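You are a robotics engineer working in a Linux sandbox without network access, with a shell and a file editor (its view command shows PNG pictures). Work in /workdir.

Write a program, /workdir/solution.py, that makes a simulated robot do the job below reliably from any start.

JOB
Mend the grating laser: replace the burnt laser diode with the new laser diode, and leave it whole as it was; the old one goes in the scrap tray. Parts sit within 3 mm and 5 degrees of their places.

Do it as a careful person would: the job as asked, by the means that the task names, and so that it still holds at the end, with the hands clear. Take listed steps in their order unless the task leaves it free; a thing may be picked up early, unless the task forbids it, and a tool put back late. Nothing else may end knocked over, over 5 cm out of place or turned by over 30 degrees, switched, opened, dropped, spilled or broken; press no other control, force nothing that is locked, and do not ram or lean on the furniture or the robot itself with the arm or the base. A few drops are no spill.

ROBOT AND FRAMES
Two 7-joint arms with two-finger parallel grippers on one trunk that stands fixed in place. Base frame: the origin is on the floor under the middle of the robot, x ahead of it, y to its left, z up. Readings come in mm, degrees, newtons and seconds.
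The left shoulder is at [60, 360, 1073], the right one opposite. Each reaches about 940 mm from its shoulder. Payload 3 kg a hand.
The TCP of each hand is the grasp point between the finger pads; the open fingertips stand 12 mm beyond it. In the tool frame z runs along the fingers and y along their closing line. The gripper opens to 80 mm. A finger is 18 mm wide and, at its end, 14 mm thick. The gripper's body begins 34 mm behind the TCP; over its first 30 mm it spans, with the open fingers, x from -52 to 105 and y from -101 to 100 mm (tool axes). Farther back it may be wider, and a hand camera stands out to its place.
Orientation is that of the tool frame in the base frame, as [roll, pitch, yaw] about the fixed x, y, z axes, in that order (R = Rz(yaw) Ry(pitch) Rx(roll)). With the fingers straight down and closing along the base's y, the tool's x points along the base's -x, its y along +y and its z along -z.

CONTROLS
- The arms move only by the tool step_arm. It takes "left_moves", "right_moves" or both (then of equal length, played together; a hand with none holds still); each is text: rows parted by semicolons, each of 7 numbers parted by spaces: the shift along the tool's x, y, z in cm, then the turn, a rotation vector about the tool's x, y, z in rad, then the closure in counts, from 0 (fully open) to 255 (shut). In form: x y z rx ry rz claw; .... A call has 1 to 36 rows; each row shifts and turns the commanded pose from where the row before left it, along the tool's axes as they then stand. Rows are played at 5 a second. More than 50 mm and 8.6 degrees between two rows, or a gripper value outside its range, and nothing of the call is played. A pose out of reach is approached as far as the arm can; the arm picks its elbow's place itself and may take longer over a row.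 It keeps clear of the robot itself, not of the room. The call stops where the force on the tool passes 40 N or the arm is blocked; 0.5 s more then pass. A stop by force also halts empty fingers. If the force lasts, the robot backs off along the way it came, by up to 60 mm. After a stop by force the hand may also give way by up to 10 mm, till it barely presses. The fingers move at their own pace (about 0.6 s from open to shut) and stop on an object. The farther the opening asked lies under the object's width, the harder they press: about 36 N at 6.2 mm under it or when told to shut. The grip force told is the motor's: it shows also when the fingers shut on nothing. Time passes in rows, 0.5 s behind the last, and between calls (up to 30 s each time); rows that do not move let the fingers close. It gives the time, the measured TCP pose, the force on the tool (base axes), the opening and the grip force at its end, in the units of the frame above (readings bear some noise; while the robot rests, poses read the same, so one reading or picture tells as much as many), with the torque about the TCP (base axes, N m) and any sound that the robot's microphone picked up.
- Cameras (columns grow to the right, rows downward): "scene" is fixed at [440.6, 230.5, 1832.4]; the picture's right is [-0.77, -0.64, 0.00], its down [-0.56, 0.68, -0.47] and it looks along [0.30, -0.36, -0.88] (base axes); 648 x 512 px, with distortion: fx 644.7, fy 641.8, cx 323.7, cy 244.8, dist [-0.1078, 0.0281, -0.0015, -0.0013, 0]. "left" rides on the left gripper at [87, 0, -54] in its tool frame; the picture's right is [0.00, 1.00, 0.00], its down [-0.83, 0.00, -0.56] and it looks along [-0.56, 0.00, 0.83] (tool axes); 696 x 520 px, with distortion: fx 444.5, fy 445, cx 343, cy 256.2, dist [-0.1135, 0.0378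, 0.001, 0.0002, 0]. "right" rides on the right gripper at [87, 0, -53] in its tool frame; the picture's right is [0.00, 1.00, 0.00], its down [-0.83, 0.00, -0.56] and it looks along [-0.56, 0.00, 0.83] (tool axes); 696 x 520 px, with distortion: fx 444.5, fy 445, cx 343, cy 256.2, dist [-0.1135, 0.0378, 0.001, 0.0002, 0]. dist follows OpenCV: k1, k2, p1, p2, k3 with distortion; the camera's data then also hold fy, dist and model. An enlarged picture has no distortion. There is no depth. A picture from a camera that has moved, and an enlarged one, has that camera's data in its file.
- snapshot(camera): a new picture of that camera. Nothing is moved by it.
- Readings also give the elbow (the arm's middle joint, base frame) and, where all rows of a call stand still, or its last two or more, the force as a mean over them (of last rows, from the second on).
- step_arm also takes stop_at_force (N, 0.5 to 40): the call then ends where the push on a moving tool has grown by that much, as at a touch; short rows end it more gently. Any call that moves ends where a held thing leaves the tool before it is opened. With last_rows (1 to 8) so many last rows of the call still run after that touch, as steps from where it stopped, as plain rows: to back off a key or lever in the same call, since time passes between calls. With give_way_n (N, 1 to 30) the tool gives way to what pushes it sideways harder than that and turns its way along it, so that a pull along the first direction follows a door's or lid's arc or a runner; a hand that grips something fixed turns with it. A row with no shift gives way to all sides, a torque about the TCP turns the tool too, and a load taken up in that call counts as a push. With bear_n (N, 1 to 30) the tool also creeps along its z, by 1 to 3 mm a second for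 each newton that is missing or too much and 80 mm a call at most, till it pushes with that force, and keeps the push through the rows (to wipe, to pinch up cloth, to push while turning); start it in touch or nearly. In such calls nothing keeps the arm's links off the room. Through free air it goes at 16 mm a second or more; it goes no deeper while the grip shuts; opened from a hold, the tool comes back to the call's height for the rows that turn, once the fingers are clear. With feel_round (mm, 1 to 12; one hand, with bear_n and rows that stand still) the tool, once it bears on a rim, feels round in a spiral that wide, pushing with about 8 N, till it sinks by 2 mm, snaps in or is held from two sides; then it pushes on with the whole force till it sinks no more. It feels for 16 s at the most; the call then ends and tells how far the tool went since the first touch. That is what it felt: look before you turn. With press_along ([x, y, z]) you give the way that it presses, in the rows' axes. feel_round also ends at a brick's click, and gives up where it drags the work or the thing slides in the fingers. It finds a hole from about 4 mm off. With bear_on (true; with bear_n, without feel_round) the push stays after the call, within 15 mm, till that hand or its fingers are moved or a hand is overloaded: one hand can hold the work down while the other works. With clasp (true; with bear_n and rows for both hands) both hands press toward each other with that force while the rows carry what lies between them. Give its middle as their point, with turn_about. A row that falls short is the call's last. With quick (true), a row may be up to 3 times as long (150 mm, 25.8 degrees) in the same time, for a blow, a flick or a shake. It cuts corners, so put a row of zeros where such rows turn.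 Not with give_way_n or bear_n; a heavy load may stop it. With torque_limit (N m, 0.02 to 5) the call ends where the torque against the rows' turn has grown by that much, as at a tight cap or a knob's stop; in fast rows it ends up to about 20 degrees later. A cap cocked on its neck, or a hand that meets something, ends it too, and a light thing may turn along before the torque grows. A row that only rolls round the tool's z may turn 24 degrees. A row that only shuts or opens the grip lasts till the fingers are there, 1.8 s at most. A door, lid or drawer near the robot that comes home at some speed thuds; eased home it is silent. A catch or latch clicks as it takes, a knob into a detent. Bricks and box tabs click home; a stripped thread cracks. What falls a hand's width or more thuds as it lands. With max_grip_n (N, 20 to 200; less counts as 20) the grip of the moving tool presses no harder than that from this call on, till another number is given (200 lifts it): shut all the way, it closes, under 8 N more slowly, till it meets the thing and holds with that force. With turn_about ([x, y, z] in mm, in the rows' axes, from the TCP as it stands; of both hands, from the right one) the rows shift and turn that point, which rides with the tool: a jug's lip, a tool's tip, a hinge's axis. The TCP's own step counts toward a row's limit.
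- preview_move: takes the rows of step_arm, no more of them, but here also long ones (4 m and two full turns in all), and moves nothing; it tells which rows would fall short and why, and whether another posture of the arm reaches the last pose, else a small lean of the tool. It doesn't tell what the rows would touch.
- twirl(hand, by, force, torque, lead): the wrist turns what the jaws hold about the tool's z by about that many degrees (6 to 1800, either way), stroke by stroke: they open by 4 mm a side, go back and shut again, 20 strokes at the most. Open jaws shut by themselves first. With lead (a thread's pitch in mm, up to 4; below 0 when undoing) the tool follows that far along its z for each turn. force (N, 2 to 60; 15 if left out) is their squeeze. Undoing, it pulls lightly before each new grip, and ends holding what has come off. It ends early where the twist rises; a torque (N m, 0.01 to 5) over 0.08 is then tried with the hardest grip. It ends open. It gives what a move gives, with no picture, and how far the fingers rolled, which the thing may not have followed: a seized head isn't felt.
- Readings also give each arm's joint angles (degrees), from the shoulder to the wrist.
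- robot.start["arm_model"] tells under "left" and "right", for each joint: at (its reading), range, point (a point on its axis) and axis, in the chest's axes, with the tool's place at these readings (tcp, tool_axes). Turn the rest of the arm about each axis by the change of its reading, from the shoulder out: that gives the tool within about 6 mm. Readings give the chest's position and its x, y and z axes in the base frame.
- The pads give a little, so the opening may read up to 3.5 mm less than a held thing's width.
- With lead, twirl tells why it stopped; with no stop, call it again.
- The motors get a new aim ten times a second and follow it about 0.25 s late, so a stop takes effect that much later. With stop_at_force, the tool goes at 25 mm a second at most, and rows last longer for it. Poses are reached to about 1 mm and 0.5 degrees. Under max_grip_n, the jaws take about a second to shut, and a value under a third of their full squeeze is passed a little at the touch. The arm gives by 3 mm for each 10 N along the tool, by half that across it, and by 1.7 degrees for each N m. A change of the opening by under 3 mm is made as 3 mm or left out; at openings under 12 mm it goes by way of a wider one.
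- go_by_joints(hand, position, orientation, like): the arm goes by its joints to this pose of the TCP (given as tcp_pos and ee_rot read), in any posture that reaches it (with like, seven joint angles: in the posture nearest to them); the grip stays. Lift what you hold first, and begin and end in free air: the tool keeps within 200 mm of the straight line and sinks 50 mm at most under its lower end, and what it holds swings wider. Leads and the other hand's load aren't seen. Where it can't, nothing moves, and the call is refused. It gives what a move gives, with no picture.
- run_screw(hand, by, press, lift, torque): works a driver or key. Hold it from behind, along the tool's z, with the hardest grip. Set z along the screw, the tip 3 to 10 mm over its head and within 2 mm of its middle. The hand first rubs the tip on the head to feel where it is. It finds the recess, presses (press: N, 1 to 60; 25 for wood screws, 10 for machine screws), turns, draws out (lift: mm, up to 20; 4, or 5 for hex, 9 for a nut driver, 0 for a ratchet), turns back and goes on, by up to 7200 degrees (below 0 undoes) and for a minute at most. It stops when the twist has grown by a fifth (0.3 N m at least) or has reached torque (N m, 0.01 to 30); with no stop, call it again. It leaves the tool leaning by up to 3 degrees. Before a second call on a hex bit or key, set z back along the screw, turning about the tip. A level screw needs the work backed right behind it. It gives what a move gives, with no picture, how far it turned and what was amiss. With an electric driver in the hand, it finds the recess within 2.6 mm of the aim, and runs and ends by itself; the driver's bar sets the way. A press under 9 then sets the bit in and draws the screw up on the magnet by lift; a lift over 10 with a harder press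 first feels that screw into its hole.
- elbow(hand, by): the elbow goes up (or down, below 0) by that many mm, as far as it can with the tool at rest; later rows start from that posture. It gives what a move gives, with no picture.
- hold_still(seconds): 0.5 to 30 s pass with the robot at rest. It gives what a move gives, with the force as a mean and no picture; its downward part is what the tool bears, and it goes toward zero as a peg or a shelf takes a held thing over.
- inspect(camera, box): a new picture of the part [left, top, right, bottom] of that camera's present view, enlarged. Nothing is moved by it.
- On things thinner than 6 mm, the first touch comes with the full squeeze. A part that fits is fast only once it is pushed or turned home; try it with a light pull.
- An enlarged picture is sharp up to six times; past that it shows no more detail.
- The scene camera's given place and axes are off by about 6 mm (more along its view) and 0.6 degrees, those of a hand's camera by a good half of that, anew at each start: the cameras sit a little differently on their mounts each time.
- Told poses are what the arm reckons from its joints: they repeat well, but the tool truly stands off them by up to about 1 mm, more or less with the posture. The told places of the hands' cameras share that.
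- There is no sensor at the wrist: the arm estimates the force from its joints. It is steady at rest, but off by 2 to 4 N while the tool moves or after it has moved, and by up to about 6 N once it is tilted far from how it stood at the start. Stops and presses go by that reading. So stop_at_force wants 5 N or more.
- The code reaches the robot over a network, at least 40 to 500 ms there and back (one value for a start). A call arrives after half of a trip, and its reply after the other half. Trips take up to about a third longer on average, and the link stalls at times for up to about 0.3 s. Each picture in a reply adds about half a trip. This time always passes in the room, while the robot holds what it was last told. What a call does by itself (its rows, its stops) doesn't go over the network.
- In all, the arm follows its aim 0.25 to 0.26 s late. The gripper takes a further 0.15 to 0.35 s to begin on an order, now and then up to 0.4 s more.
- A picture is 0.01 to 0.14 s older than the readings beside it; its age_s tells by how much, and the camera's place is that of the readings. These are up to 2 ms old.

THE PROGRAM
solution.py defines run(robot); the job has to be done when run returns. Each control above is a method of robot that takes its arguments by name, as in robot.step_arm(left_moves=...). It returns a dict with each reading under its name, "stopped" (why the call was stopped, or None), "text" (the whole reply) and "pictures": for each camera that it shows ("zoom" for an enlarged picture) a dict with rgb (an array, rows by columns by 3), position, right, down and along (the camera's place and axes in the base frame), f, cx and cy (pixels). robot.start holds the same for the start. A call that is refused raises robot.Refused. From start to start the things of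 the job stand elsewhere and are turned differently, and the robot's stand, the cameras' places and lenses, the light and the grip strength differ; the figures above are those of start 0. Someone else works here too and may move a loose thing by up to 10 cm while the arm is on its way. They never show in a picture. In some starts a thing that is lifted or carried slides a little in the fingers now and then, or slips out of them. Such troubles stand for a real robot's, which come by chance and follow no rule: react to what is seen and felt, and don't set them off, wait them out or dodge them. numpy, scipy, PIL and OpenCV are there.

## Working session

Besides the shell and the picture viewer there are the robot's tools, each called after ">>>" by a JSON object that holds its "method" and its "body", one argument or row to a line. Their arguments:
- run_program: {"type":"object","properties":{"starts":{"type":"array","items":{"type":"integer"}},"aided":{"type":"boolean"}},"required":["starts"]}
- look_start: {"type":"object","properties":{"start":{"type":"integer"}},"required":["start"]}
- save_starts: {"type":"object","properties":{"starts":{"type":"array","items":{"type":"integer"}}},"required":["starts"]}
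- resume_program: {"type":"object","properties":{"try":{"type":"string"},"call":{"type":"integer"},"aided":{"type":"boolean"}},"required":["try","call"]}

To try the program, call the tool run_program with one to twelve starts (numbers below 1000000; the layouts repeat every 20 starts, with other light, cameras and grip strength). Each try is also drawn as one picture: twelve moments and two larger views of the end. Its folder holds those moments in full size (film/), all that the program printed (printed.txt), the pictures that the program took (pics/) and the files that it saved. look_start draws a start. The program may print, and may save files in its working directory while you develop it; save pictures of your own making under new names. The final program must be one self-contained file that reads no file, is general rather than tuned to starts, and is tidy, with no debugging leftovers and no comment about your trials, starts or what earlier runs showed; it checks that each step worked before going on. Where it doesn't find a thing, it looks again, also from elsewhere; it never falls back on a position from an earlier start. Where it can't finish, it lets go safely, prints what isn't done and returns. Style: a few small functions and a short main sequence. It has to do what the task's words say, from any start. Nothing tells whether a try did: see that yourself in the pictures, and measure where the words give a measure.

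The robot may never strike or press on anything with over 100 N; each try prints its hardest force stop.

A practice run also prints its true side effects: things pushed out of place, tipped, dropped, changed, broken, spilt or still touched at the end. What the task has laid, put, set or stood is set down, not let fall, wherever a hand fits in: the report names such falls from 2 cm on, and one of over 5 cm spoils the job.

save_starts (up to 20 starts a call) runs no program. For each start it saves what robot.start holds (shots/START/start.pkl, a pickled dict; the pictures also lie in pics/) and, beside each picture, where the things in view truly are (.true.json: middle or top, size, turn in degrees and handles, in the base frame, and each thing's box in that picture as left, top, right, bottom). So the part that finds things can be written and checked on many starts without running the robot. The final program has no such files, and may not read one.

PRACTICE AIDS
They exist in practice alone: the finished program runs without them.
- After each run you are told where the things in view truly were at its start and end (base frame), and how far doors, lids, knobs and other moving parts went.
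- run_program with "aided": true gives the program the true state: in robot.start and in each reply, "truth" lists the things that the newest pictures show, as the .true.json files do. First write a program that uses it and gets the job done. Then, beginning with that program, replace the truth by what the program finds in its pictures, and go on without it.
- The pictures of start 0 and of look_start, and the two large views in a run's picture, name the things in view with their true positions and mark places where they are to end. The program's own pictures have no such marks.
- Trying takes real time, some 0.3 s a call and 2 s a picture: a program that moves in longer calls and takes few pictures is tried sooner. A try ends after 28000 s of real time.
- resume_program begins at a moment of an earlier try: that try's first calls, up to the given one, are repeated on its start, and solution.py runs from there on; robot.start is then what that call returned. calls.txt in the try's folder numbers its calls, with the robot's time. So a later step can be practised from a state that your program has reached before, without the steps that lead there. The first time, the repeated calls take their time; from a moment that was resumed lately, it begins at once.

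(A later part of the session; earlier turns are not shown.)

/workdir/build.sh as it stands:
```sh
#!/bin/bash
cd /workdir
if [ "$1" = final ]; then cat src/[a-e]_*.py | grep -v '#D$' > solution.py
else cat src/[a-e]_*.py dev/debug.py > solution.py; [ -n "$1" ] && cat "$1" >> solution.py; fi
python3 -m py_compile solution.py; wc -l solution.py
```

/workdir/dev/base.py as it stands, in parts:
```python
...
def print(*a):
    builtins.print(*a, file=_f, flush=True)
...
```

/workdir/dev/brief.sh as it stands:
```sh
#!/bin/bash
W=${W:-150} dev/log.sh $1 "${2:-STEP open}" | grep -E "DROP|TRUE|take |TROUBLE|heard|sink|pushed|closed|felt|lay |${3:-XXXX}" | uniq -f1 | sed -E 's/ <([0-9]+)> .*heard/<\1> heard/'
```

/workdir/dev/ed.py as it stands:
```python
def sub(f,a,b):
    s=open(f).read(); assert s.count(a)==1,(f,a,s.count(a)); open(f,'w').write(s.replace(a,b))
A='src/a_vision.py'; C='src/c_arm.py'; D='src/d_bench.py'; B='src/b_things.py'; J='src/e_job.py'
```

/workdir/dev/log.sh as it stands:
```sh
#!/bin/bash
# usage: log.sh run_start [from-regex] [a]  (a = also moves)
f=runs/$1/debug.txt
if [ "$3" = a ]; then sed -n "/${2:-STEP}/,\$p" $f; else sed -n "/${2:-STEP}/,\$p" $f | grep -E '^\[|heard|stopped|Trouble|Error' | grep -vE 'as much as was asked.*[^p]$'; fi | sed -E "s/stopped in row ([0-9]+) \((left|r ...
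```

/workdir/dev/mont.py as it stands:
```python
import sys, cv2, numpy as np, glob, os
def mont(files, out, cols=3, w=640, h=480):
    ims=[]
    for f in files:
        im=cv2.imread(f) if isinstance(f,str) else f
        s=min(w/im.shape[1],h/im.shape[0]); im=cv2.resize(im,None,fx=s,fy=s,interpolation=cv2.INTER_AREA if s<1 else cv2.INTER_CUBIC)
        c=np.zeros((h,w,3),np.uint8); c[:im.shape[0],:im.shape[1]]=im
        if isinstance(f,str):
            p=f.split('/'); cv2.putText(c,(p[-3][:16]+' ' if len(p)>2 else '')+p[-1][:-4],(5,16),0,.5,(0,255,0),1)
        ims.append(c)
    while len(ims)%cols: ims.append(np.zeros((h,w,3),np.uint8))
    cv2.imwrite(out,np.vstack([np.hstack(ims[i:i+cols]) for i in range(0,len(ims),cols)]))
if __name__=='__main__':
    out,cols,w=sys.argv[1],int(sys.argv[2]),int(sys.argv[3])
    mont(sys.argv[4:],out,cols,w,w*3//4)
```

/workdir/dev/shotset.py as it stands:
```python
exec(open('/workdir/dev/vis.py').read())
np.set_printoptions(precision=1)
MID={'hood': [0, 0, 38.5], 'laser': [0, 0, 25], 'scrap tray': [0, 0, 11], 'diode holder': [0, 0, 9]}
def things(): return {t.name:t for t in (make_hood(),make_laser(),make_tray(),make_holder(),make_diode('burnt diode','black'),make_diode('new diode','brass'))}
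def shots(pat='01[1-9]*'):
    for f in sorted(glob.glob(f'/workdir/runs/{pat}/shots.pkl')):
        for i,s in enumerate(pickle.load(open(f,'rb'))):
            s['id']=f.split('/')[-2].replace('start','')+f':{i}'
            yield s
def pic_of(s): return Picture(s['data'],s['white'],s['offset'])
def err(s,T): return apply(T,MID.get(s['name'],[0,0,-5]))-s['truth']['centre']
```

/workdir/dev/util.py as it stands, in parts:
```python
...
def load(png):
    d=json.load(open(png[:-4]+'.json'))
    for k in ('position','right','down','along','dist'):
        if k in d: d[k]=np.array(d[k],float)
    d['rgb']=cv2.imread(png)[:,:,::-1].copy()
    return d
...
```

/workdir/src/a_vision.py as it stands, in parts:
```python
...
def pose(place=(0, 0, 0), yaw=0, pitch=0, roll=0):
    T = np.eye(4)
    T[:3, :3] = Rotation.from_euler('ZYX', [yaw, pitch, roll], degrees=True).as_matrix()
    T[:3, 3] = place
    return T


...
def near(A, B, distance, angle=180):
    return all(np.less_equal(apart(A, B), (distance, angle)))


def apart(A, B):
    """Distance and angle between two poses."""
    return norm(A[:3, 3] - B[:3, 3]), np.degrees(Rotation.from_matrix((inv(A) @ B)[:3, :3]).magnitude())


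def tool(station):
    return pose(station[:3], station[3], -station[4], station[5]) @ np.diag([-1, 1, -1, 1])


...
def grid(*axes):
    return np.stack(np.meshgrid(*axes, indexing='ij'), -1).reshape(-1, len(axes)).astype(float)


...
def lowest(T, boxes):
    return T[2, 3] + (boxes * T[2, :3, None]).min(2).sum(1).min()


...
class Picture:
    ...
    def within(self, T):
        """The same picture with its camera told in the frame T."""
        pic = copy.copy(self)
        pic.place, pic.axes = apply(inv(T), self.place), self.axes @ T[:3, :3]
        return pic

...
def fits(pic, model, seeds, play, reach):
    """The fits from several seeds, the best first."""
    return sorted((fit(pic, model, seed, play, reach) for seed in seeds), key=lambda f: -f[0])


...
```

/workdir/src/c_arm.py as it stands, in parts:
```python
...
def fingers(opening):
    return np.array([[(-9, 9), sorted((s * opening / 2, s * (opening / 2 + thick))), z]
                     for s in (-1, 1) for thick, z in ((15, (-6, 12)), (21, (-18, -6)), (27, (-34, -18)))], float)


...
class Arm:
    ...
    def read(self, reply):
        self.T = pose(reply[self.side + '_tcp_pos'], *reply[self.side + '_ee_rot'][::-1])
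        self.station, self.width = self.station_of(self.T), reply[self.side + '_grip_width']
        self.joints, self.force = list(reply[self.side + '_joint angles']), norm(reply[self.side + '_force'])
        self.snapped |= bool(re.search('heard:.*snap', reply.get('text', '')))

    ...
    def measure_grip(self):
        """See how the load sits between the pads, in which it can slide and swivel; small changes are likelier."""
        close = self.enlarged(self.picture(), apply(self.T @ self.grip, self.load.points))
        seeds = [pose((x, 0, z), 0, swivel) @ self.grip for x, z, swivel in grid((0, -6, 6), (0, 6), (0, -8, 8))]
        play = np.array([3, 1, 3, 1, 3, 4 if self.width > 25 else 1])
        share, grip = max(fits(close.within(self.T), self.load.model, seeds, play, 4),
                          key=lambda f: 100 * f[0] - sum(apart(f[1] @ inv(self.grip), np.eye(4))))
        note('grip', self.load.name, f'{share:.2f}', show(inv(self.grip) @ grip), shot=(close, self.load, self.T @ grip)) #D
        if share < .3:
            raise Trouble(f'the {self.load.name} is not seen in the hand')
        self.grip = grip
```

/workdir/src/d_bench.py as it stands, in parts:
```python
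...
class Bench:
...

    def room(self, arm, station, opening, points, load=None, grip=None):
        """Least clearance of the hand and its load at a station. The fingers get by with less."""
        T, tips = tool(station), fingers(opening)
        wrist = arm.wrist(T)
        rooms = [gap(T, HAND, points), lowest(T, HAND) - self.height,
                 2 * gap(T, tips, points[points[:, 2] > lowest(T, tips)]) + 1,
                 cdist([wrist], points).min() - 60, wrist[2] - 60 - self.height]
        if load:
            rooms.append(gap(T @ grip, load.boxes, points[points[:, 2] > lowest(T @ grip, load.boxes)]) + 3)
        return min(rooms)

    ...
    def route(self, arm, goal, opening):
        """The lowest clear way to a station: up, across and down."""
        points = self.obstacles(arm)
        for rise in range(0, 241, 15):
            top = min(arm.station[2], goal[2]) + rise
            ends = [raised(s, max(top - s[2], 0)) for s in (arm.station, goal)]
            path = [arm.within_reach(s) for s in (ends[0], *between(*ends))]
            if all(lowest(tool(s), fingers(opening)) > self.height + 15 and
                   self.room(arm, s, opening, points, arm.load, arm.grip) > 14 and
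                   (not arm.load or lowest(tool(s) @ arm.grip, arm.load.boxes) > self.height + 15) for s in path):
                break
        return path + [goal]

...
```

>>> {"method": "run_program", "body": {
  "starts": [40,41,42,44,45,46],
  "aided": true
}}

```text
start 40: the program ran to its end; ended at 346 s after 174 calls; force stops 0; side effects: none; picture: runs/026_start40/film.png
truly, at the start (base frame, mm): grating laser middle [753.0, 29.0, 895.0], turned -72.0 degrees; laser hood middle [752.0, 28.0, 932.0], turned -72.0 degrees; new laser diode middle [842.0, 77.0, 878.0], turned 173.0 degrees; ecdl scrap top [635.0, -4.0, 874.0], turned 178.0 degrees; ball driver middle [697.0, 313.0, 881.0], turned 80.0 degrees; diode holder middle [640.0, 118.0, 879.0], turned -90.0 degrees; scrap tray middle [635.0, -4.0, 881.0], turned 178.0 degrees; white lint-free cloth middle [782.0, -198.0, 871.0], its own corners [[665.0, -329.0, 874.0], [904.0, -317.0, 871.0], [894.0, -75.0, 871.0], [655.0, -87.0, 871.0]], 100% lying open
truly, at the end (base frame, mm): grating laser middle [754.0, 73.0, 895.0], turned -71.0 degrees; laser hood middle [753.0, 73.0, 932.0], turned -71.0 degrees; new laser diode middle [745.0, 102.0, 924.0], turned 175.0 degrees; burnt laser diode middle [635.0, 2.0, 882.0], turned -8.0 degrees; ecdl scrap top [635.0, -4.0, 874.0], turned 178.0 degrees; scrap tray middle [635.0, -4.0, 881.0], turned 178.0 degrees; white lint-free cloth middle [782.0, -198.0, 871.0], its own corners [[665.0, -329.0, 874.0], [904.0, -317.0, 871.0], [894.0, -75.0, 871.0], [655.0, -87.0, 871.0]], 100% lying open; ball driver middle [697.0, 313.0, 881.0], turned 80.0 degrees
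truly, parts that move: top tool cabinet drawer slides from 0 (shut) to 445 (open) mm: 0 at the start, 0 to 0 on the way, 0 at the end; second tool cabinet drawer slides from 0 (shut) to 445 (open) mm: 0 at the start, 0 to 0 on the way, 0 at the end; third tool cabinet drawer slides from 0 (shut) to 445 (open) mm: 0 at the start, 0 to 0 on the way, 0 at the end; top optics cabinet drawer slides from 0 (shut) to 445 (open) mm: 0 at the start, 0 to 0 on the way, 0 at the end
The laser is mended.

start 41: the program ran to its end; ended at 356 s after 186 calls; force stops 0; side effects: none; picture: runs/026_start41/film.png
truly, at the start (base frame, mm): grating laser middle [744.0, -77.0, 895.0], turned -87.0 degrees; laser hood middle [743.0, -77.0, 932.0], turned -87.0 degrees; new laser diode middle [659.0, -1.0, 878.0], turned 53.0 degrees; ecdl scrap top [577.0, -73.0, 874.0], turned 170.0 degrees; ball driver middle [647.0, 213.0, 881.0], turned 80.0 degrees; diode holder middle [590.0, 18.0, 879.0], turned -90.0 degrees; cap middle [970.0, 200.0, 999.0], turned 0.0 degrees; scrap tray middle [577.0, -73.0, 881.0], turned 170.0 degrees; lab bottle middle [970.0, 200.0, 938.0], turned 0.0 degrees; top optics cabinet drawer middle [732.0, 400.0, 744.0], slid to 0.0 (shut 0.0, open 445.0); white lint-free cloth middle [732.0, -298.0, 871.0], its own corners [[615.0, -429.0, 874.0], [854.0, -417.0, 871.0], [844.0, -175.0, 871.0], [605.0, -187.0, 871.0]], 100% lying open
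truly, at the end (base frame, mm): grating laser middle [744.0, -77.0, 895.0], turned -87.0 degrees; laser hood middle [743.0, -77.0, 932.0], turned -86.0 degrees; new laser diode middle [742.0, -47.0, 924.0], turned -144.0 degrees; burnt laser diode middle [578.0, -67.0, 882.0], turned -16.0 degrees; ecdl scrap top [577.0, -73.0, 874.0], turned 170.0 degrees; scrap tray middle [577.0, -73.0, 881.0], turned 170.0 degrees; white lint-free cloth middle [732.0, -298.0, 871.0], its own corners [[616.0, -429.0, 874.0], [854.0, -417.0, 871.0], [844.0, -175.0, 871.0], [605.0, -187.0, 871.0]], 100% lying open
truly, parts that move: top optics cabinet drawer slides from 0 (shut) to 445 (open) mm: 0 at the start, 0 to 0 on the way, 0 at the end; top tool cabinet drawer slides from 0 (shut) to 445 (open) mm: 0 at the start, 0 to 0 on the way, 0 at the end; second tool cabinet drawer slides from 0 (shut) to 445 (open) mm: 0 at the start, 0 to 0 on the way, 0 at the end; third tool cabinet drawer slides from 0 (shut) to 445 (open) mm: 0 at the start, 0 to 0 on the way, 0 at the end
open_laser: the hood left the fingers
The laser is mended.

start 42: the program ran to its end; ended at 414 s after 212 calls; force stops 0; side effects: none; picture: runs/026_start42/film.png
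truly, at the start (base frame, mm): grating laser middle [765.0, -111.0, 895.0], turned -121.0 degrees; laser hood middle [764.0, -111.0, 932.0], turned -121.0 degrees; new laser diode middle [675.0, -48.0, 878.0], turned -6.0 degrees; ecdl scrap top [591.0, -135.0, 874.0], turned -90.0 degrees; ball driver middle [647.0, 163.0, 881.0], turned 80.0 degrees; diode holder middle [590.0, -32.0, 879.0], turned -90.0 degrees; scrap tray middle [591.0, -135.0, 881.0], turned -90.0 degrees; cap middle [970.0, 150.0, 999.0], turned 0.0 degrees; lab bottle middle [970.0, 150.0, 938.0], turned 0.0 degrees; white lint-free cloth middle [732.0, -348.0, 871.0], its own corners [[615.0, -479.0, 874.0], [854.0, -467.0, 871.0], [844.0, -225.0, 871.0], [605.0, -237.0, 871.0]], 100% lying open; top optics cabinet drawer middle [732.0, 350.0, 744.0], slid to 0.0 (shut 0.0, open 445.0)
truly, at the end (base frame, mm): grating laser middle [765.0, -111.0, 895.0], turned -121.0 degrees; laser hood middle [764.0, -110.0, 932.0], turned -121.0 degrees; new laser diode middle [781.0, -85.0, 924.0], turned 121.0 degrees; burnt laser diode middle [595.0, -131.0, 882.0], turned 96.0 degrees; ecdl scrap top [591.0, -135.0, 874.0], turned -90.0 degrees; scrap tray middle [591.0, -135.0, 881.0], turned -90.0 degrees; white lint-free cloth middle [732.0, -348.0, 871.0], its own corners [[615.0, -479.0, 874.0], [854.0, -467.0, 871.0], [844.0, -225.0, 871.0], [605.0, -237.0, 871.0]], 100% lying open
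truly, parts that move: top optics cabinet drawer slides from 0 (shut) to 445 (open) mm: 0 at the start, 0 to 0 on the way, 0 at the end; top tool cabinet drawer slides from 0 (shut) to 445 (open) mm: 0 at the start, 0 to 0 on the way, 0 at the end; second tool cabinet drawer slides from 0 (shut) to 445 (open) mm: 0 at the start, 0 to 0 on the way, 0 at the end; third tool cabinet drawer slides from 0 (shut) to 445 (open) mm: 0 at the start, 0 to 0 on the way, 0 at the end
close_laser: the hood left the fingers
close_laser: the hood is not seen in the hand
The laser is mended.

start 44: the program ran to its end; ended at 401 s after 203 calls; force stops 0; side effects: none; picture: runs/026_start44/film.png
truly, at the start (base frame, mm): grating laser middle [736.0, -23.0, 895.0], turned -115.0 degrees; laser hood middle [735.0, -22.0, 932.0], turned -115.0 degrees; new laser diode middle [675.0, 95.0, 878.0], turned -52.0 degrees; ecdl scrap top [565.0, -18.0, 874.0], turned -32.0 degrees; ball driver middle [647.0, 263.0, 881.0], turned 80.0 degrees; diode holder middle [590.0, 68.0, 879.0], turned -90.0 degrees; white lint-free cloth middle [732.0, -248.0, 871.0], its own corners [[615.0, -379.0, 874.0], [854.0, -367.0, 871.0], [844.0, -125.0, 871.0], [605.0, -137.0, 871.0]], 100% lying open; scrap tray middle [565.0, -18.0, 881.0], turned -32.0 degrees; cap middle [970.0, 250.0, 999.0], turned 0.0 degrees
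truly, at the end (base frame, mm): grating laser middle [736.0, -23.0, 895.0], turned -115.0 degrees; laser hood middle [735.0, -23.0, 932.0], turned -115.0 degrees; new laser diode middle [749.0, 5.0, 924.0], turned 69.0 degrees; burnt laser diode middle [565.0, -16.0, 882.0], turned 155.0 degrees; ecdl scrap top [565.0, -18.0, 874.0], turned -32.0 degrees; scrap tray middle [565.0, -18.0, 881.0], turned -32.0 degrees; white lint-free cloth middle [732.0, -249.0, 871.0], its own corners [[615.0, -379.0, 874.0], [853.0, -369.0, 871.0], [845.0, -127.0, 871.0], [606.0, -137.0, 871.0]], 100% lying open
truly, parts that move: top tool cabinet drawer slides from 0 (shut) to 445 (open) mm: 0 at the start, 0 to 0 on the way, 0 at the end; second tool cabinet drawer slides from 0 (shut) to 445 (open) mm: 0 at the start, 0 to 0 on the way, 0 at the end; top optics cabinet drawer slides from 0 (shut) to 445 (open) mm: 0 at the start, 0 to 0 on the way, 0 at the end; second optics cabinet drawer slides from 0 (shut) to 445 (open) mm: 0 at the start, 0 to 0 on the way, 0 at the end
close_laser: the hood is not seen in the hand
The laser is mended.

start 45: the program ran to its end; ended at 346 s after 168 calls; force stops 0; side effects: none; picture: runs/026_start45/film.png
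truly, at the start (base frame, mm): grating laser middle [741.0, -136.0, 895.0], turned -79.0 degrees; laser hood middle [739.0, -137.0, 932.0], turned -79.0 degrees; new laser diode middle [670.0, -4.0, 878.0], turned 98.0 degrees; ecdl scrap top [611.0, -111.0, 874.0], turned 2.0 degrees; ball driver middle [647.0, 163.0, 881.0], turned 80.0 degrees; scrap tray middle [611.0, -111.0, 881.0], turned 2.0 degrees; white lint-free cloth middle [732.0, -348.0, 871.0], its own corners [[615.0, -479.0, 874.0], [854.0, -467.0, 871.0], [844.0, -225.0, 871.0], [605.0, -237.0, 871.0]], 100% lying open; diode holder middle [618.0, -34.0, 879.0], turned -80.0 degrees
truly, at the end (base frame, mm): grating laser middle [740.0, -136.0, 895.0], turned -78.0 degrees; laser hood middle [739.0, -137.0, 932.0], turned -78.0 degrees; new laser diode middle [735.0, -106.0, 924.0], turned 166.0 degrees; burnt laser diode middle [611.0, -112.0, 882.0], turned 141.0 degrees; ecdl scrap top [611.0, -111.0, 874.0], turned 2.0 degrees; white lint-free cloth middle [732.0, -348.0, 871.0], its own corners [[615.0, -479.0, 874.0], [854.0, -467.0, 871.0], [844.0, -225.0, 871.0], [605.0, -237.0, 871.0]], 100% lying open; scrap tray middle [611.0, -111.0, 881.0], turned 2.0 degrees
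truly, parts that move: top tool cabinet drawer slides from 0 (shut) to 445 (open) mm: 0 at the start, 0 to 0 on the way, 0 at the end; second tool cabinet drawer slides from 0 (shut) to 445 (open) mm: 0 at the start, 0 to 0 on the way, 0 at the end; top optics cabinet drawer slides from 0 (shut) to 445 (open) mm: 0 at the start, 0 to 0 on the way, 0 at the end; third tool cabinet drawer slides from 0 (shut) to 445 (open) mm: 0 at the start, 0 to 0 on the way, 0 at the end
The laser is mended.

start 46: the program ran to its end; ended at 335 s after 163 calls; force stops 0; side effects: none; picture: runs/026_start46/film.png
truly, at the start (base frame, mm): grating laser middle [776.0, -84.0, 895.0], turned -95.0 degrees; laser hood middle [774.0, -84.0, 932.0], turned -95.0 degrees; new laser diode middle [797.0, 20.0, 878.0], turned 91.0 degrees; ecdl scrap top [624.0, -74.0, 874.0], turned 52.0 degrees; scrap tray middle [624.0, -74.0, 881.0], turned 52.0 degrees; ball driver middle [647.0, 213.0, 881.0], turned 80.0 degrees; white lint-free cloth middle [732.0, -298.0, 871.0], its own corners [[615.0, -429.0, 874.0], [854.0, -417.0, 871.0], [844.0, -175.0, 871.0], [605.0, -187.0, 871.0]], 100% lying open; diode holder middle [590.0, 18.0, 879.0], turned -90.0 degrees; cap middle [970.0, 200.0, 999.0], turned 0.0 degrees
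truly, at the end (base frame, mm): grating laser middle [776.0, -84.0, 895.0], turned -95.0 degrees; laser hood middle [774.0, -84.0, 932.0], turned -95.0 degrees; new laser diode middle [779.0, -55.0, 924.0], turned 110.0 degrees; burnt laser diode middle [621.0, -73.0, 882.0], turned -171.0 degrees; ecdl scrap top [624.0, -74.0, 874.0], turned 52.0 degrees; white lint-free cloth middle [732.0, -298.0, 871.0], its own corners [[615.0, -429.0, 874.0], [854.0, -417.0, 871.0], [844.0, -175.0, 871.0], [605.0, -187.0, 871.0]], 100% lying open; scrap tray middle [624.0, -74.0, 881.0], turned 52.0 degrees
truly, parts that move: top tool cabinet drawer slides from 0 (shut) to 445 (open) mm: 0 at the start, 0 to 0 on the way, 0 at the end; second tool cabinet drawer slides from 0 (shut) to 445 (open) mm: 0 at the start, 0 to 0 on the way, 0 at the end; top optics cabinet drawer slides from 0 (shut) to 445 (open) mm: 0 at the start, 0 to 0 on the way, 0 at the end; second optics cabinet drawer slides from 0 (shut) to 445 (open) mm: 0 at the start, 0 to 0 on the way, 0 at the end
The laser is mended.
```

```bash
cd /workdir; W=170 dev/log.sh 026_start40 "STEP" | grep -E "laser|hood|STEP|hold|sink|felt|closed" | cut -c1-150; for s in 42 44; do echo == $s; W=170 dev/log.sh 026_start$s "STEP close"; done
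```

```text
[0] STEP survey 0 
[6] look right hood 0.83 0.63 [753.4 24.7 893.3] yaw -72.7 z [-0.005, -0.002, 1.0] ERR [1.2 -3.4 -0.2] ty -72.0 s00
[11] look right diode holder 0.76 0.90 [641.7 116.2 869.6] yaw 90.1 ERR [1.7 -1.8 -0.4] ty -90.0 s02
[16] STEP open_laser 0 
[18] look right hood 0.80 0.62 [753.1 24.2 893.9] yaw -72.7 z [-0.005, -0.001, 1.0] ERR [0.8 -3.9 0.4] ty -72.0 s08
[19] way hood right 3.2 [752.6 24.1 967.8 17.3 15.3 -0. ] 66 25 
[22] look right hood 0.86 0.85 [751.4 27.9 893.2] yaw -72.7 z [0.01, 0.004, 1.0] ERR [-0.3 0.1 -0.3] ty -72.0 s09
[23] way hood right 5.7 [752.1 28.2 967.1 17.3 14.4 -0.1] 66 24 
[27] take hood short -0.3 width 51.8 
[28] grip hood 0.52 [0.2 -0.4 -0.4] yaw 0.1 ERR [0.3 0.2 -1.7] ty -72.0 s10
[30] carry hood 12.5 [735.8 -201.9 943.5 17.2 15. -0. ] 
[32] grip hood 0.46 [0. 1.3 -0. ] yaw -0.0 z [0.002, -0.013, 1.0] ERR [0.8 0.1 -1.7] ty -72.0 s11
[34] lay hood short 0.0 
[40] look right laser 0.87 0.78 [756.2 27.6 868.2] yaw -72.9 ERR [3.2 -1.4 -1.8] ty -72.0 s12
[40] STEP scrap_burnt_diode 0 
[44] look right laser 0.86 0.79 [756.8 28.3 867.6] yaw -72.7 ERR [3.8 -0.7 -2.4] ty -72.0 s14
[47] look right laser 0.87 0.82 [757.2 28.5 867.3] yaw -72.7 ERR [4.2 -0.5 -2.7] ty -72.0 s16
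[56] look left laser 0.52 0.45 [752.8 27.9 868.5] yaw -72.1 ERR [-0.2 -1.1 -1.5] ty -72.0 s18
[66] hold right 9.1 [733.4 13.2 913.4 77.9 30. -0. ] short 1.7 
[86] STEP fit_new_diode 0 
[91] look right laser NOT SEEN 0.36 s23
[92] look right laser 0.90 0.87 [758. 73.1 867.8] yaw -71.5 ERR [4. 0.1 -2.2] ty -71.0 s24
[100] look left laser 0.83 0.82 [753.1 72.5 870.1] yaw -71.0 ERR [-0.9 -0.5 0.1] ty -71.0 s27
[137] look right laser 0.83 0.82 [754.1 73.1 869.2] yaw -71.7 ERR [0.1 0.1 -0.8] ty -71.0 s32
[139] sink new diode short 7.0 [0.7 -0.1 7. -0.1 0.3 -0.3] 
[147] look right laser 0.74 0.69 [754.1 73.3 869.1] yaw -71.7 ERR [0.1 0.3 -0.9] ty -71.0 s34
[147] STEP close_laser 0 
[151] look right hood 0.95 0.69 [734.8 -205.2 870.6] yaw -72.7 z [0.003, 0.003, 1.0] ERR [-0.1 -3.1 0.1] ty -72.0 s35
[153] look right laser 0.87 0.79 [757.7 72.7 867.9] yaw -71.6 ERR [3.7 -0.3 -2.1] ty -71.0 s36
[156] way hood right 2.8 [735. -205. 945.5 17.4 29.8 -0.2] 66 25 
[158] look right hood 0.62 0.62 [735.7 -202. 869. ] yaw -72.7 z [0.003, 0.001, 1.0] ERR [0.8 0. -1.5] ty -72.0 s37
[160] way hood right 5.3 [735.9 -201.9 943.9 17.3 29.8 -0. ] 66 25 
[164] take hood short -0.4 width 52.0 
[165] carry hood 12.8 [752.4 72.9 967.3 18.5 30. 0. ] 
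[167] grip hood 0.49 [0.1 0.9 1.3] yaw -0.2 z [0.002, -0.031, 1.0] ERR [0.5 -0.4 -0.1] ty -71.0 tilt 1 s38
[169] sink hood short 2.0 [0.9 0.2 2. 0.1 0.1 -0. ] 
[172] look right hood 0.57 0.58 [755.2 73.8 892.5] yaw -71.5 z [0.0, 0.009, 1.0] ERR [2.2 1.1 -1. ] ty -71.0 s39
[172] closed [0.1 2.9 -0.3] yaw -0.1 z [-0.009, 0.003, 1.0] 
[172] STEP regroup 0 
== 42
[142] STEP close_laser 0 
[146] look right hood 0.76 0.71 [766.2 -324.9 869. ] yaw -121.4 z [-0.012, 0.01, 1.0] ERR [1.8 -2.5 -1.5] ty -122.0 s34
[148] look right laser 0.87 0.79 [765.1 -112.1 868.6] yaw -121.3 ERR [0.1 -1.1 -1.4] ty -121.0 s35
[149] way hood right 10.6 [765.4 -324.1 941. 58.6 -0.1 -0.9] 32 16 
[151] look right hood 0.82 0.82 [764.6 -325.4 870.6] yaw -121.4 z [-0.002, 0.006, 1.0] ERR [0.5 -3.1 0.1] ty -122.0 s36
[152] way hood right 13.3 [764.4 -324.9 942.6 58.6 -0.2 -0.3] 32 16 
[156] take hood short 0.2 width 13.8 
 <157> r t 301.3 n 5 [764.4 -325.2 962.6] [180. 0.1 -121. ] F [-0.3 -0.3 -0.3] w 0.0 J [16 35 -16 86 11 60 -62] stopped in row 5 (right hand): the held thing left the too
[157] TROUBLE the hood left the fingers 
[159] STEP close_laser 1 
[161] look right hood 0.63 0.72 [765.9 -325.7 869.2] yaw -120.6 z [-0.013, 0.01, 1.0] ERR [1.4 -2.4 -1.3] ty -121.0 s37
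[163] look right laser 0.86 0.82 [765.8 -111.8 867.9] yaw -121.3 ERR [0.8 -0.8 -2.1] ty -121.0 s38
[166] look right laser 0.71 0.59 [764.7 -111.8 869.2] yaw -121.0 ERR [-0.3 -0.8 -0.8] ty -121.0 s39
[167] way hood right 11.3 [764.9 -325. 941.1 59.4 -0.1 -0.9] 32 17 
[169] look right hood 0.82 0.81 [764.8 -326. 870.5] yaw -120.7 z [-0.004, 0.006, 1.0] ERR [0.6 -2.8 -0. ] ty -121.0 s40
[170] way hood right 13.3 [764.5 -325.6 942.5 59.3 -0.2 -0.4] 32 17 
[174] take hood short 0.4 width 13.8 
[175] carry hood 13.3 [764.8 -111.6 965.6 59. -0. 0. ] 
[177] grip hood 0.16 [0.8 0.1 2.8] yaw -0.1 z [-0.005, 0.001, 1.0] ERR [9.1 11.2 2.6] ty -121.0 tilt 32 s41
[177] TROUBLE the hood is not seen in the hand 
[178] carry hood 12.5 [749.8 -321.6 942.6 59.3 -0. 0. ] 
[180] grip hood 0.15 [0.8 0. 2.8] yaw 0.2 z [-0.004, -0.002, 1.0] ERR [8.5 12.4 2.8] ty -121.0 tilt 32 s42
[185] STEP close_laser 2 
[186] look right hood NOT SEEN 0.36 s43
[187] look right hood 0.76 0.73 [734.3 -350.8 869. ] yaw -120.4 z [-0.012, 0.01, 1.0] ERR [0.8 -2.5 -1.5] ty -121.0 s44
[189] look right laser 0.89 0.81 [765. -112. 868.2] yaw -121.3 ERR [-0. -1. -1.8] ty -121.0 s45
[192] look right laser 0.66 0.59 [764.7 -111.5 869.1] yaw -121.0 ERR [-0.3 -0.5 -0.9] ty -121.0 s46
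[193] way hood right 11.2 [733.4 -350.1 941. 59.6 -0.2 -0.9] 32 20 
[195] look right hood 0.80 0.80 [733.2 -351.1 870.2] yaw -120.4 z [-0.003, 0.007, 1.0] ERR [0.1 -2.8 -0.3] ty -121.0 s47
[196] way hood right 13.2 [733. -350.6 942.2 59.6 -0.2 -0.3] 32 20 
[200] take hood short 0.4 width 13.8 
[201] carry hood 13.2 [764.7 -111.6 965.4 59. -0. 0. ] 
[203] grip hood 0.70 [-0.9 -0. -0.2] yaw 0.1 z [-0.0, -0.001, 1.0] ERR [0.9 -2.3 -0.9] ty -121.0 tilt 1 s48
[205] sink hood short 6.6 [-0.4 1.2 6.6 0.1 0.2 -0.2] 
 <206> r t 399.2 n 8 [763.9 -112.7 966. ] [180. 0.4 -121.1] F [-2.2 -1.8 0.4] w 13.8 J [14 42 8 72 -6 66 -37] {'bear_n': 10, 'feel_round': 4} stopped in row 8 (right hand
[207] felt [-0.4 -0.4 0.4 0. 0.4 -0.1] 
[210] look right hood 0.70 0.69 [764.3 -113.9 893.7] yaw -121.1 z [-0.007, 0.002, 1.0] ERR [0.1 -3.8 0.2] ty -121.0 s49
[210] closed [2.2 0.9 0.5] yaw -0.1 z [0.001, -0.007, 1.0] 
[210] STEP regroup 0 
== 44
[150] STEP close_laser 0 
[155] look right hood 0.77 0.70 [739.3 -234.8 868.3] yaw -115.9 z [-0.014, 0.002, 1.0] ERR [2.8 -2.7 -2.2] ty -116.0 s34
[157] look right laser 0.89 0.80 [737.8 -23.5 869.1] yaw -115.7 ERR [1.8 -0.5 -0.9] ty -115.0 s35
[158] way hood right 10.6 [738.3 -234.7 940.3 64.1 0.2 -0.8] 32 22 
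[161] look right hood 0.82 0.82 [737.5 -234.7 870.3] yaw -116.2 z [-0.002, 0.007, 1.0] ERR [1.5 -2.4 -0.2] ty -116.0 s36
[162] way hood right 13.3 [737.4 -234.2 942.3 63.8 -0.3 -0.3] 32 22 
[166] take hood short 0.7 width 13.8 
[167] carry hood 13.3 [736.9 -24.5 966.6 64.5 -0. 0. ] 
[170] grip hood 0.20 [0.3 -0. 3.3] yaw -0.1 z [-0.013, 0.004, 1.0] ERR [9.4 16.7 5.4] ty -115.0 tilt 32 s37
[170] TROUBLE the hood is not seen in the hand 
[171] carry hood 12.5 [722.8 -233.6 943.6 63.8 -0. 0. ] 
[173] grip hood 0.23 [-1. 0.1 0. ] yaw 0.2 z [-0.018, 0.003, 1.0] ERR [9. 14.7 7.3] ty -116.0 tilt 28 s38
[178] STEP close_laser 1 
[179] look right hood NOT SEEN 0.36 s39
[180] look right hood 0.78 0.72 [711.1 -260.2 869.8] yaw -116.7 z [-0.008, 0.003, 1.0] ERR [0.8 -3.1 -0.7] ty -117.0 s40
[182] look right laser 0.87 0.83 [738.2 -23.4 869. ] yaw -115.7 ERR [2.2 -0.4 -1. ] ty -115.0 s41
[185] look right laser 0.75 0.75 [735.8 -23.5 869.5] yaw -115.4 ERR [-0.2 -0.5 -0.5] ty -115.0 s42
[186] way hood right 11.2 [710.5 -259.9 941.8 63.3 0. -0.5] 32 23 
[188] look right hood 0.80 0.82 [711.2 -259.7 870.2] yaw -116.7 z [-0.001, 0.009, 1.0] ERR [1.2 -2.3 -0.3] ty -117.0 s43
[189] way hood right 13.2 [711.2 -259. 942.2 63.3 -0.4 -0.3] 32 23 
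[193] take hood short -0.6 width 14.0 
[194] carry hood 13.2 [735.9 -23.4 965. 64.6 -0. 0. ] 
[196] grip hood 0.70 [-0.1 0.4 -0.5] yaw -0.0 z [0.002, 0.001, 1.0] ERR [1.2 -1.1 -0.3] ty -115.0 tilt 1 s44
[198] sink hood short -0.2 [0.5 -0.8 -0.2 0.1 -0.3 -0. ] 
[201] look right hood 0.73 0.74 [736.6 -24.7 893.7] yaw -115.4 z [-0.001, 0.007, 1.0] ERR [1.5 -1.4 0.2] ty -115.0 s45
[201] closed [0.8 1.2 0. ] yaw 0.0 z [-0.006, -0.004, 1.0] 
[201] STEP regroup 0 
```

```bash
cd /workdir; sed -n '/<65>/,/<90>/p' runs/026_start40/debug.txt | grep "<" | cut -c1-130; sed -n '/<165>/,/<177>/p' runs/026_start44/debug.txt | cut -c1-150; python3 dev/mont.py /tmp/m.png 3 520 runs/026_start42/shot04{1,2,3}.jpg runs/026_start44/shot03{7,8,9}.jpg
```

```text
    <65> r t 131.5 n 13 [733.3  14.2 925.3] [ 180.    29.9 -102.1] F [-0.2  2.2  0.6] w 0.0 J [ 21  41   7  86  31  39 -75] {'stop
    <66> r t 133.7 n 9 [733.4  13.4 915.1] [ 180.    29.9 -102.1] F [1.2 1.3 2.3] w 0.0 J [ 21  42   7  86  32  38 -76] {'stop_at_
    <67> r t 136.0 n 8 [733.4  13.6 915.1] [-179.9   30.2 -102. ] F [-6.9 -1.3 25.4] w 0.0 J [ 20  42   7  86  32  38 -76] {'bear_
    <68> l t 140.4 n 15 [743.1  65.6 963.4] [179.6  50.2  94.9] F [-0.5 -1.1 -1. ] w 15.0 J [  15   36    1   90   64   53 -110]  
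    <69> r t 142.7 n 8 [733.4  13.6 915.1] [-180.    29.9 -102.1] F [0.9 1.5 2. ] w 0.0 J [ 20  42   7  86  31  38 -76] {'bear_n':
    <70> r t 145.6 n 11 [728.  -11.9 969.1] [-180.    29.9 -102.1] F [ 0.6  2.6 -0.4] w 0.0 J [ 18  35   7  90  31  42 -75]  
    <71> r t 146.9 n 3 [728.1 -11.8 969.1] [-180.    29.9 -102.1] F [ 0.6  2.6 -0.5] w 0.0 J [ 18  35   7  90  31  42 -75]  
    <72> r t 152.2 n 20 [ 493.9 -206.7 1198.8] [ 179.7    8.4 -138. ] F [1.4 1.1 1. ] w 79.8 J [ 18 -23   0 126   4  70 -25]  
    <73> r t 156.2 n 16 [ 510.3 -540.1 1183.9] [-179.9   -0.2 -150. ] F [-0.1  0.7 -0.4] w 79.8 J [  2 -15 -21 117  -6  77 -47]  
    <74> l t 161.0 n 20 [639.8  -6.6 923.9] [-179.9  -40.1   82.1] F [0.4 1.4 1.6] w 15.0 J [ 59  52 -28  69 -13  84 -57]  
    <79> l t 165.4 n 3 [633.5  -8.1 914.6] [179.8 -40.5  82.3] F [0.2 0.6 0.1] w 15.0 J [ 60  52 -28  71 -13  83 -56]  
    <80> l t 168.7 n 14 [633.6  -7.7 890.9] [179.8 -40.5  82.8] F [1.  0.6 1.2] w 15.0 J [ 59  54 -27  71 -13  81 -55] {'stop_at_f
    <81> l t 171.0 n 1 [633.6  -7.7 890.9] [179.8 -40.5  82.8] F [0.6 0.4 1.1] w 24.0 J [ 59  54 -27  71 -13  81 -55]  
    <82> l t 173.1 n 7 [633.2  -7.8 936.1] [179.8 -40.5  82.8] F [0.6 0.8 0. ] w 24.0 J [ 60  50 -27  70 -14  85 -56]  
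    <87> l t 178.7 n 3 [633.2  -7.9 936.1] [179.8 -40.5  82.8] F [0.6 0.7 0. ] w 24.0 J [ 60  50 -27  70 -14  85 -56]  
    <88> l t 184.2 n 20 [ 494.1  255.5 1199.4] [-179.9    7.9  137.7] F [ 0.2 -1.   0.3] w 79.8 J [ 52 -30 -32 127 -13  72 -17]  
    <90> r t 189.9 n 18 [ 493.4 -205.4 1199. ] [ 179.8    8.  -138.3] F [ 2.1  1.1 -0.1] w 79.8 J [ 17 -23   2 125   4  70 -25]  
    <165> r t 324.7 n 10 [ 737.6 -234.4  943. ] [-179.6   -0.4 -116.5] F [-0.7  1.2  1.8] w 32.4 J [  9  32   2  92  -2  56 -52] {'stop_at_force': 7} 
    <166> r t 326.0 n 1 [ 737.5 -234.4  943.3] [-179.7   -0.4 -116.4] F [-0.8  1.5  1.7] w 13.8 J [  8  32   2  92  -2  56 -52]  
[166] take hood short 0.7 width 13.8 
    <167> r t 327.7 n 5 [ 737.4 -234.3  963. ] [-179.6   -0.4 -116.5] F [-0.4  1.  -3.5] w 13.8 J [  8  30   3  92  -2  58 -52]  
[167] carry hood 13.3 [736.9 -24.5 966.6  64.5  -0.    0. ] 
    <168> r t 331.0 n 13 [ 736.3  -26.6 1030.6] [-179.7   -0.5 -115.8] F [-1.7 -4.2  1. ] w 13.8 J [ 22  43   6  62  -5  76 -36]  
    <169> r t 332.3 n 3 [ 737.3  -23.6 1029.5] [ 179.8   -0.1 -115.4] F [-1.9 -6.2  3.5] w 13.8 J [ 22  43   7  60  -5  77 -36]  
[170] grip hood 0.20 [ 0.3 -0.   3.3] yaw -0.1 z [-0.013, 0.004, 1.0]   ERR [ 9.4 16.7  5.4] tyaw -115.0 tilt 32 shot037
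[170] TROUBLE the hood is not seen in the hand 
    <171> r t 336.4 n 11 [ 737.4  -22.4 1046.1] [ 179.8    0.7 -115.2] F [ 0.3  0.1 -2.1] w 13.8 J [ 22  43   7  59  -4  78 -37] {'stop_at_force': 7} 
[171] carry hood 12.5 [ 722.8 -233.6  943.6   63.8   -0.     0. ] 
    <172> r t 339.7 n 13 [ 722.1 -233.7  975.8] [ 179.9   -0.3 -116.5] F [0.9 0.8 2.2] w 13.8 J [  7  27   4  95  -2  58 -51]  
[173] grip hood 0.23 [-1.   0.1  0. ] yaw 0.2 z [-0.018, 0.003, 1.0]   ERR [ 9.  14.7  7.3] tyaw -116.0 tilt 28 shot038
    <174> r t 342.1 n 36 [ 722.2 -233.8  975.6] [ 179.8   -0.4 -116.5] F [-0.3 -0.1 -0.7] w 13.8 J [  8  27   4  95  -2  58 -51] {'stop_at_force': 6} 
    <175> r t 343.4 n 1 [ 722.2 -233.8  975.5] [ 180.    0. -116.] F [ 0.7  1.2 -1. ] w 22.8 J [  7  27   4  95  -2  58 -52]  
    <176> r t 345.5 n 7 [ 722.8 -233.9 1020.2] [ 180.    0. -116.] F [ 1.2  1.7 -0.4] w 22.8 J [  7  25   4  92  -2  63 -52]  
    <177> r t 346.8 n 3 [ 722.8 -233.8 1020.1] [ 180.    0. -116.] F [ 1.2  1.7 -0.4] w 22.8 J [  7  25   4  92  -2  63 -52]  
```

View /tmp/m.png

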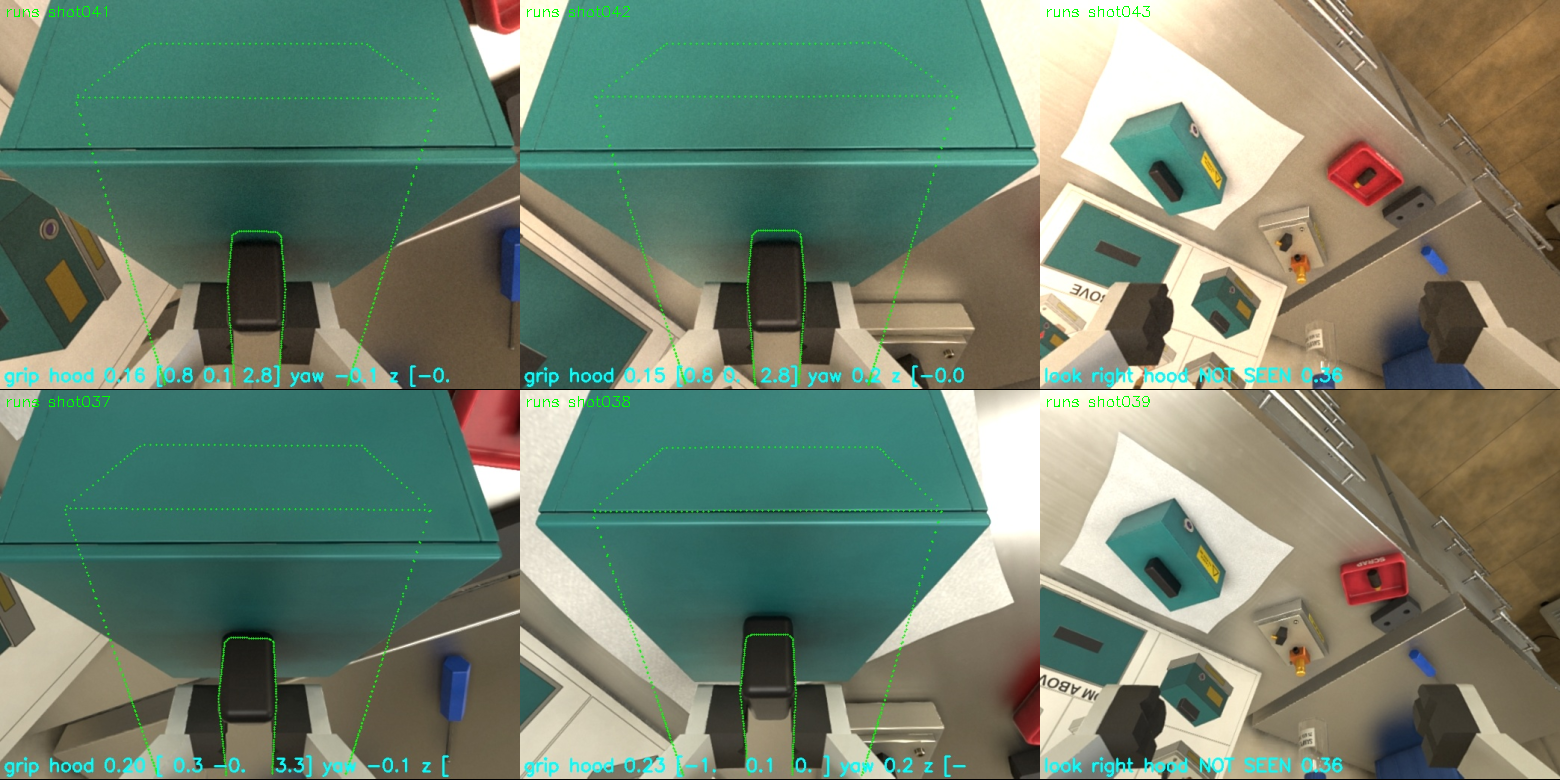

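```bash
cd /workdir; export OMP_NUM_THREADS=1 OPENBLAS_NUM_THREADS=1; python3 - <<'E'
exec(open('dev/ed.py').read())
sub(D,'''load=None, grip=None):
        """Least clearance of the hand and its load at a station. The fingers get by with less."""
        T, tips = tool(station), fingers(opening)
''','''load=None, grip=None, beneath=0):
        """Least clearance of the hand and its load at a station. The fingers get by with less, and
        what lies more than `beneath` under them or under the load does not count."""
        T, tips = tool(station), fingers(opening)
''')
sub(D,"points[:, 2] > lowest(T, tips)]","points[:, 2] > lowest(T, tips) - beneath]")
sub(D,"points[:, 2] > lowest(T @ grip, load.boxes)]","points[:, 2] > lowest(T @ grip, load.boxes) - beneath]")
sub(D,"arm.load, arm.grip) > 14","arm.load, arm.grip, 15) > 14")
sub(C,"for x, z, swivel in grid((0, -6, 6), (0, 6), (0, -8, 8))]","for x, z, swivel in grid((0, -6, 6), (0, 6), range(-32, 33, 8))]")
sub(C,"100 * f[0] - sum(apart(f[1] @ inv(self.grip), np.eye(4))))","100 * f[0] - min(sum(apart(f[1] @ inv(self.grip), np.eye(4))), 20))")
E
cat > /tmp/t1.py <<'E'
exec(open('/workdir/dev/shotset.py').read())
TH=things(); ims=[]
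for s in shots('026*'):
    if 'grip' not in s['note']: continue
    pic=pic_of(s); th=TH[s['name']]
    # tool pose from the camera
    ax=np.array([[0,1,0],[-.8307,0,-.5567],[-.5567,0,.8307]]); R=pic.axes.T@ax; T=np.eye(4); T[:3,:3]=R; T[:3,3]=pic.place-R@[87,0,-53.5]
    if abs(pic.K[0,0]-444)>30: continue
    g=inv(T)@s['T']; t=time.time()
    seeds = [pose((x, 0, z), 0, swivel) @ g for x, z, swivel in grid((0, -6, 6), (0, 6), range(-32, 33, 8))]
    F=fits(pic.within(T), th.model, seeds, np.array([3,1,3,1,3,1]), 4)
    sh,G=max(F,key=lambda f: 100 * f[0] - min(sum(apart(f[1] @ inv(g), np.eye(4))), 20))
    far=[f[0] for f in F if not near(f[1],G,5,5)]
    print(s['id'],s['note'][:26],f'{sh:.2f} next {max(far):.2f} tilt {np.degrees(np.arccos((T@G)[2,2])):.1f}',s['truth']['tilt'],err(s,T@G),f'{time.time()-t:.1f}s')
E
python3 /tmp/t1.py
```

```text
026_40:10 ('grip', 'hood', '0.52', ' 0.53 next 0.47 tilt 0.6 0 [ 0.3  0.2 -1.7] 2.4s
026_40:11 ('grip', 'hood', '0.46', ' 0.46 next 0.41 tilt 0.7 0 [ 0.8  0.1 -1.7] 5.1s
026_40:38 ('grip', 'hood', '0.49', ' 0.49 next 0.49 tilt 2.1 1 [ 0.6 -0.5 -0.1] 5.0s
026_41:8 ('grip', 'hood', '0.57', ' 0.56 next 0.41 tilt 0.8 0 [ 0.8 -1.3 -1.4] 4.3s
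026_41:11 ('grip', 'hood', '0.54', ' 0.55 next 0.44 tilt 4.7 5 [ 0.5 -1.8 -0.8] 2.7s
026_41:12 ('grip', 'hood', '0.57', ' 0.57 next 0.42 tilt 0.4 0 [ 1.4 -1.4 -1. ] 4.0s
026_41:43 ('grip', 'hood', '0.59', ' 0.60 next 0.44 tilt 0.1 0 [ 1.  -1.7 -0.8] 3.0s
026_42:8 ('grip', 'hood', '0.61', ' 0.60 next 0.41 tilt 0.5 0 [ 0.6 -2.3 -0.4] 3.9s
026_42:9 ('grip', 'hood', '0.60', ' 0.60 next 0.43 tilt 0.5 1 [ 0.5 -2.  -0.2] 3.1s
026_42:41 ('grip', 'hood', '0.16', ' 0.64 next 0.50 tilt 32.3 32 [-0.1 -4.5  0.3] 2.6s
026_42:42 ('grip', 'hood', '0.15', ' 0.66 next 0.53 tilt 32.2 32 [-0.8 -3.3  0.5] 3.1s
026_42:48 ('grip', 'hood', '0.70', ' 0.70 next 0.41 tilt 0.2 1 [ 1.  -2.3 -1. ] 3.2s
026_44:6 ('grip', 'hood', '0.65', ' 0.66 next 0.46 tilt 0.2 0 [ 1.6 -1.5 -0.9] 3.4s
026_44:7 ('grip', 'hood', '0.71', ' 0.72 next 0.41 tilt 0.3 0 [ 1.3 -1.4 -0.7] 3.7s
026_44:37 ('grip', 'hood', '0.20', ' 0.61 next 0.40 tilt 32.2 32 [ 0.5 -2.7  0.2] 3.0s
026_44:38 ('grip', 'hood', '0.23', ' 0.70 next 0.36 tilt 28.0 28 [ 0.2 -3.7 -0.3] 4.0s
026_44:44 ('grip', 'hood', '0.70', ' 0.72 next 0.45 tilt 0.5 1 [ 1.3 -1.1 -0.3] 3.4s
026_45:10 ('grip', 'hood', '0.59', ' 0.58 next 0.39 tilt 0.8 0 [ 1.9 -1.5 -1.8] 3.4s
026_45:11 ('grip', 'hood', '0.58', ' 0.58 next 0.40 tilt 0.2 1 [ 1.4 -1.6 -1.4] 2.3s
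026_45:39 ('grip', 'hood', '0.65', ' 0.65 next 0.40 tilt 0.2 1 [ 1.3 -1.7 -1.4] 2.3s
026_46:6 ('grip', 'hood', '0.60', ' 0.60 next 0.42 tilt 0.4 0 [ 0.1 -1.3 -2.1] 4.2s
026_46:7 ('grip', 'hood', '0.59', ' 0.60 next 0.44 tilt 0.3 1 [ 0.7 -0.8 -1.8] 3.3s
026_46:34 ('grip', 'hood', '0.63', ' 0.62 next 0.42 tilt 0.3 0 [ 1.  -1.5 -2.1] 2.9s
```

```bash
cd /workdir; ./build.sh; rm -rf /tmp/src_026; cp -r src /tmp/src_026; for s in 40 41 42 44 45 46; do echo == $s; dev/brief.sh 026_start$s | grep -E "sink|felt|pushed|closed|lay|TROUBLE" | cut -c1-70 | tr '\n' '|'; echo; done
```

```text
1229 solution.py
== 40
[34] lay hood short 0.0 |[80] lay burnt diode short -1.2 |[115] lay new diode short 2.8 |[139] sink new diode short 7.0 [0.7 -0.1 7. -0.1 0.3 -0.3] |[141] pushed True [0.2 -0.2 0.6 -0.1 1.1 0.3] |[169] sink hood short 2.0 [0.9 0.2 2. 0.1 0.1 -0. ] |[172] closed [0.1 2.9 -0.3] yaw -0.1 z [-0.009, 0.003, 1.0] |
== 41
[29] TROUBLE the hood left the fingers |[48] lay hood short 0.7 |[95] lay burnt diode short -1.1 |[129] lay new diode short 1.6 |[148] sink new diode short 10.3 [-0.5 0.1 10.3 0. 0.1 0.1] |[150] felt [-0.3 0. 6.4 -0.2 0.5 0.3] |[152] pushed True [-0. 0.7 1. 0.5 0.7 -0.6] |[180] sink hood short 0.1 [0.1 -0.2 0.1 0.1 -0.1 0.2] |[183] closed [-1.7 -0.7 0. ] yaw -0.1 z [0.0, 0.012, 1.0] |
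== 42
[32] lay hood short 0.0 |[76] lay burnt diode short 0.4 |[114] lay new diode short -0.5 |[134] sink new diode short 5.7 [0.6 -0. 5.7 0. -0.1 0.2] |[136] pushed True [0.1 0.1 -1.2 -0.7 0.9 0.7] |[157] TROUBLE the hood left the fingers |[177] TROUBLE the hood is not seen in the hand |[205] sink hood short 6.6 [-0.4 1.2 6.6 0.1 0.2 -0.2] |[207] felt [-0.4 -0.4 0.4 0. 0.4 -0.1] |[210] closed [2.2 0.9 0.5] yaw -0.1 z [0.001, -0.007, 1.0] |
== 44
[31] lay hood short -0.6 |[81] lay burnt diode short -5.4 |[119] lay new diode short 0.8 |[140] sink new diode short 9.5 [0.1 0.3 9.5 0.3 0. -0.3] |[142] felt [1. 0.1 4.9 1.7 0.3 -1.4] |[144] pushed True [0.4 -0.3 -0.3 -0.8 0.8 0.9] |[170] TROUBLE the hood is not seen in the hand |[198] sink hood short -0.2 [0.5 -0.8 -0.2 0.1 -0.3 -0. ] |[201] closed [0.8 1.2 0. ] yaw 0.0 z [-0.006, -0.004, 1.0] |
== 45
[34] lay hood short 2.3 |[76] lay burnt diode short -2.2 |[112] lay new diode short 1.8 |[131] sink new diode short 8.2 [-0. 0.2 8.2 0.1 0. -0.2] |[133] felt [1.7 1.8 4.8 0.7 0.8 -0.3] |[135] pushed True [0.9 1.1 -0.5 0.8 1.1 -0.9] |[162] sink hood short 0.5 [0.2 0.1 0.5 -0.3 -0.1 0.1] |[165] closed [1. -0.3 0.2] yaw -0.3 z [-0.01, 0.003, 1.0] |
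== 46
[31] lay hood short -1.6 |[75] lay burnt diode short -2.0 |[107] lay new diode short -0.5 |[127] sink new diode short 5.3 [0.2 -0.2 5.3 -0.2 -0. 0.3] |[129] pushed True [0.4 0.3 -1.7 -0.5 0.7 0.4] |[158] sink hood short 0.2 [0.8 -0.4 0.2 -0.2 -0. 0.2] |[161] closed [-0.4 -0.7 -0.1] yaw 0.3 z [0.0, 0.002, 1.0] |
```

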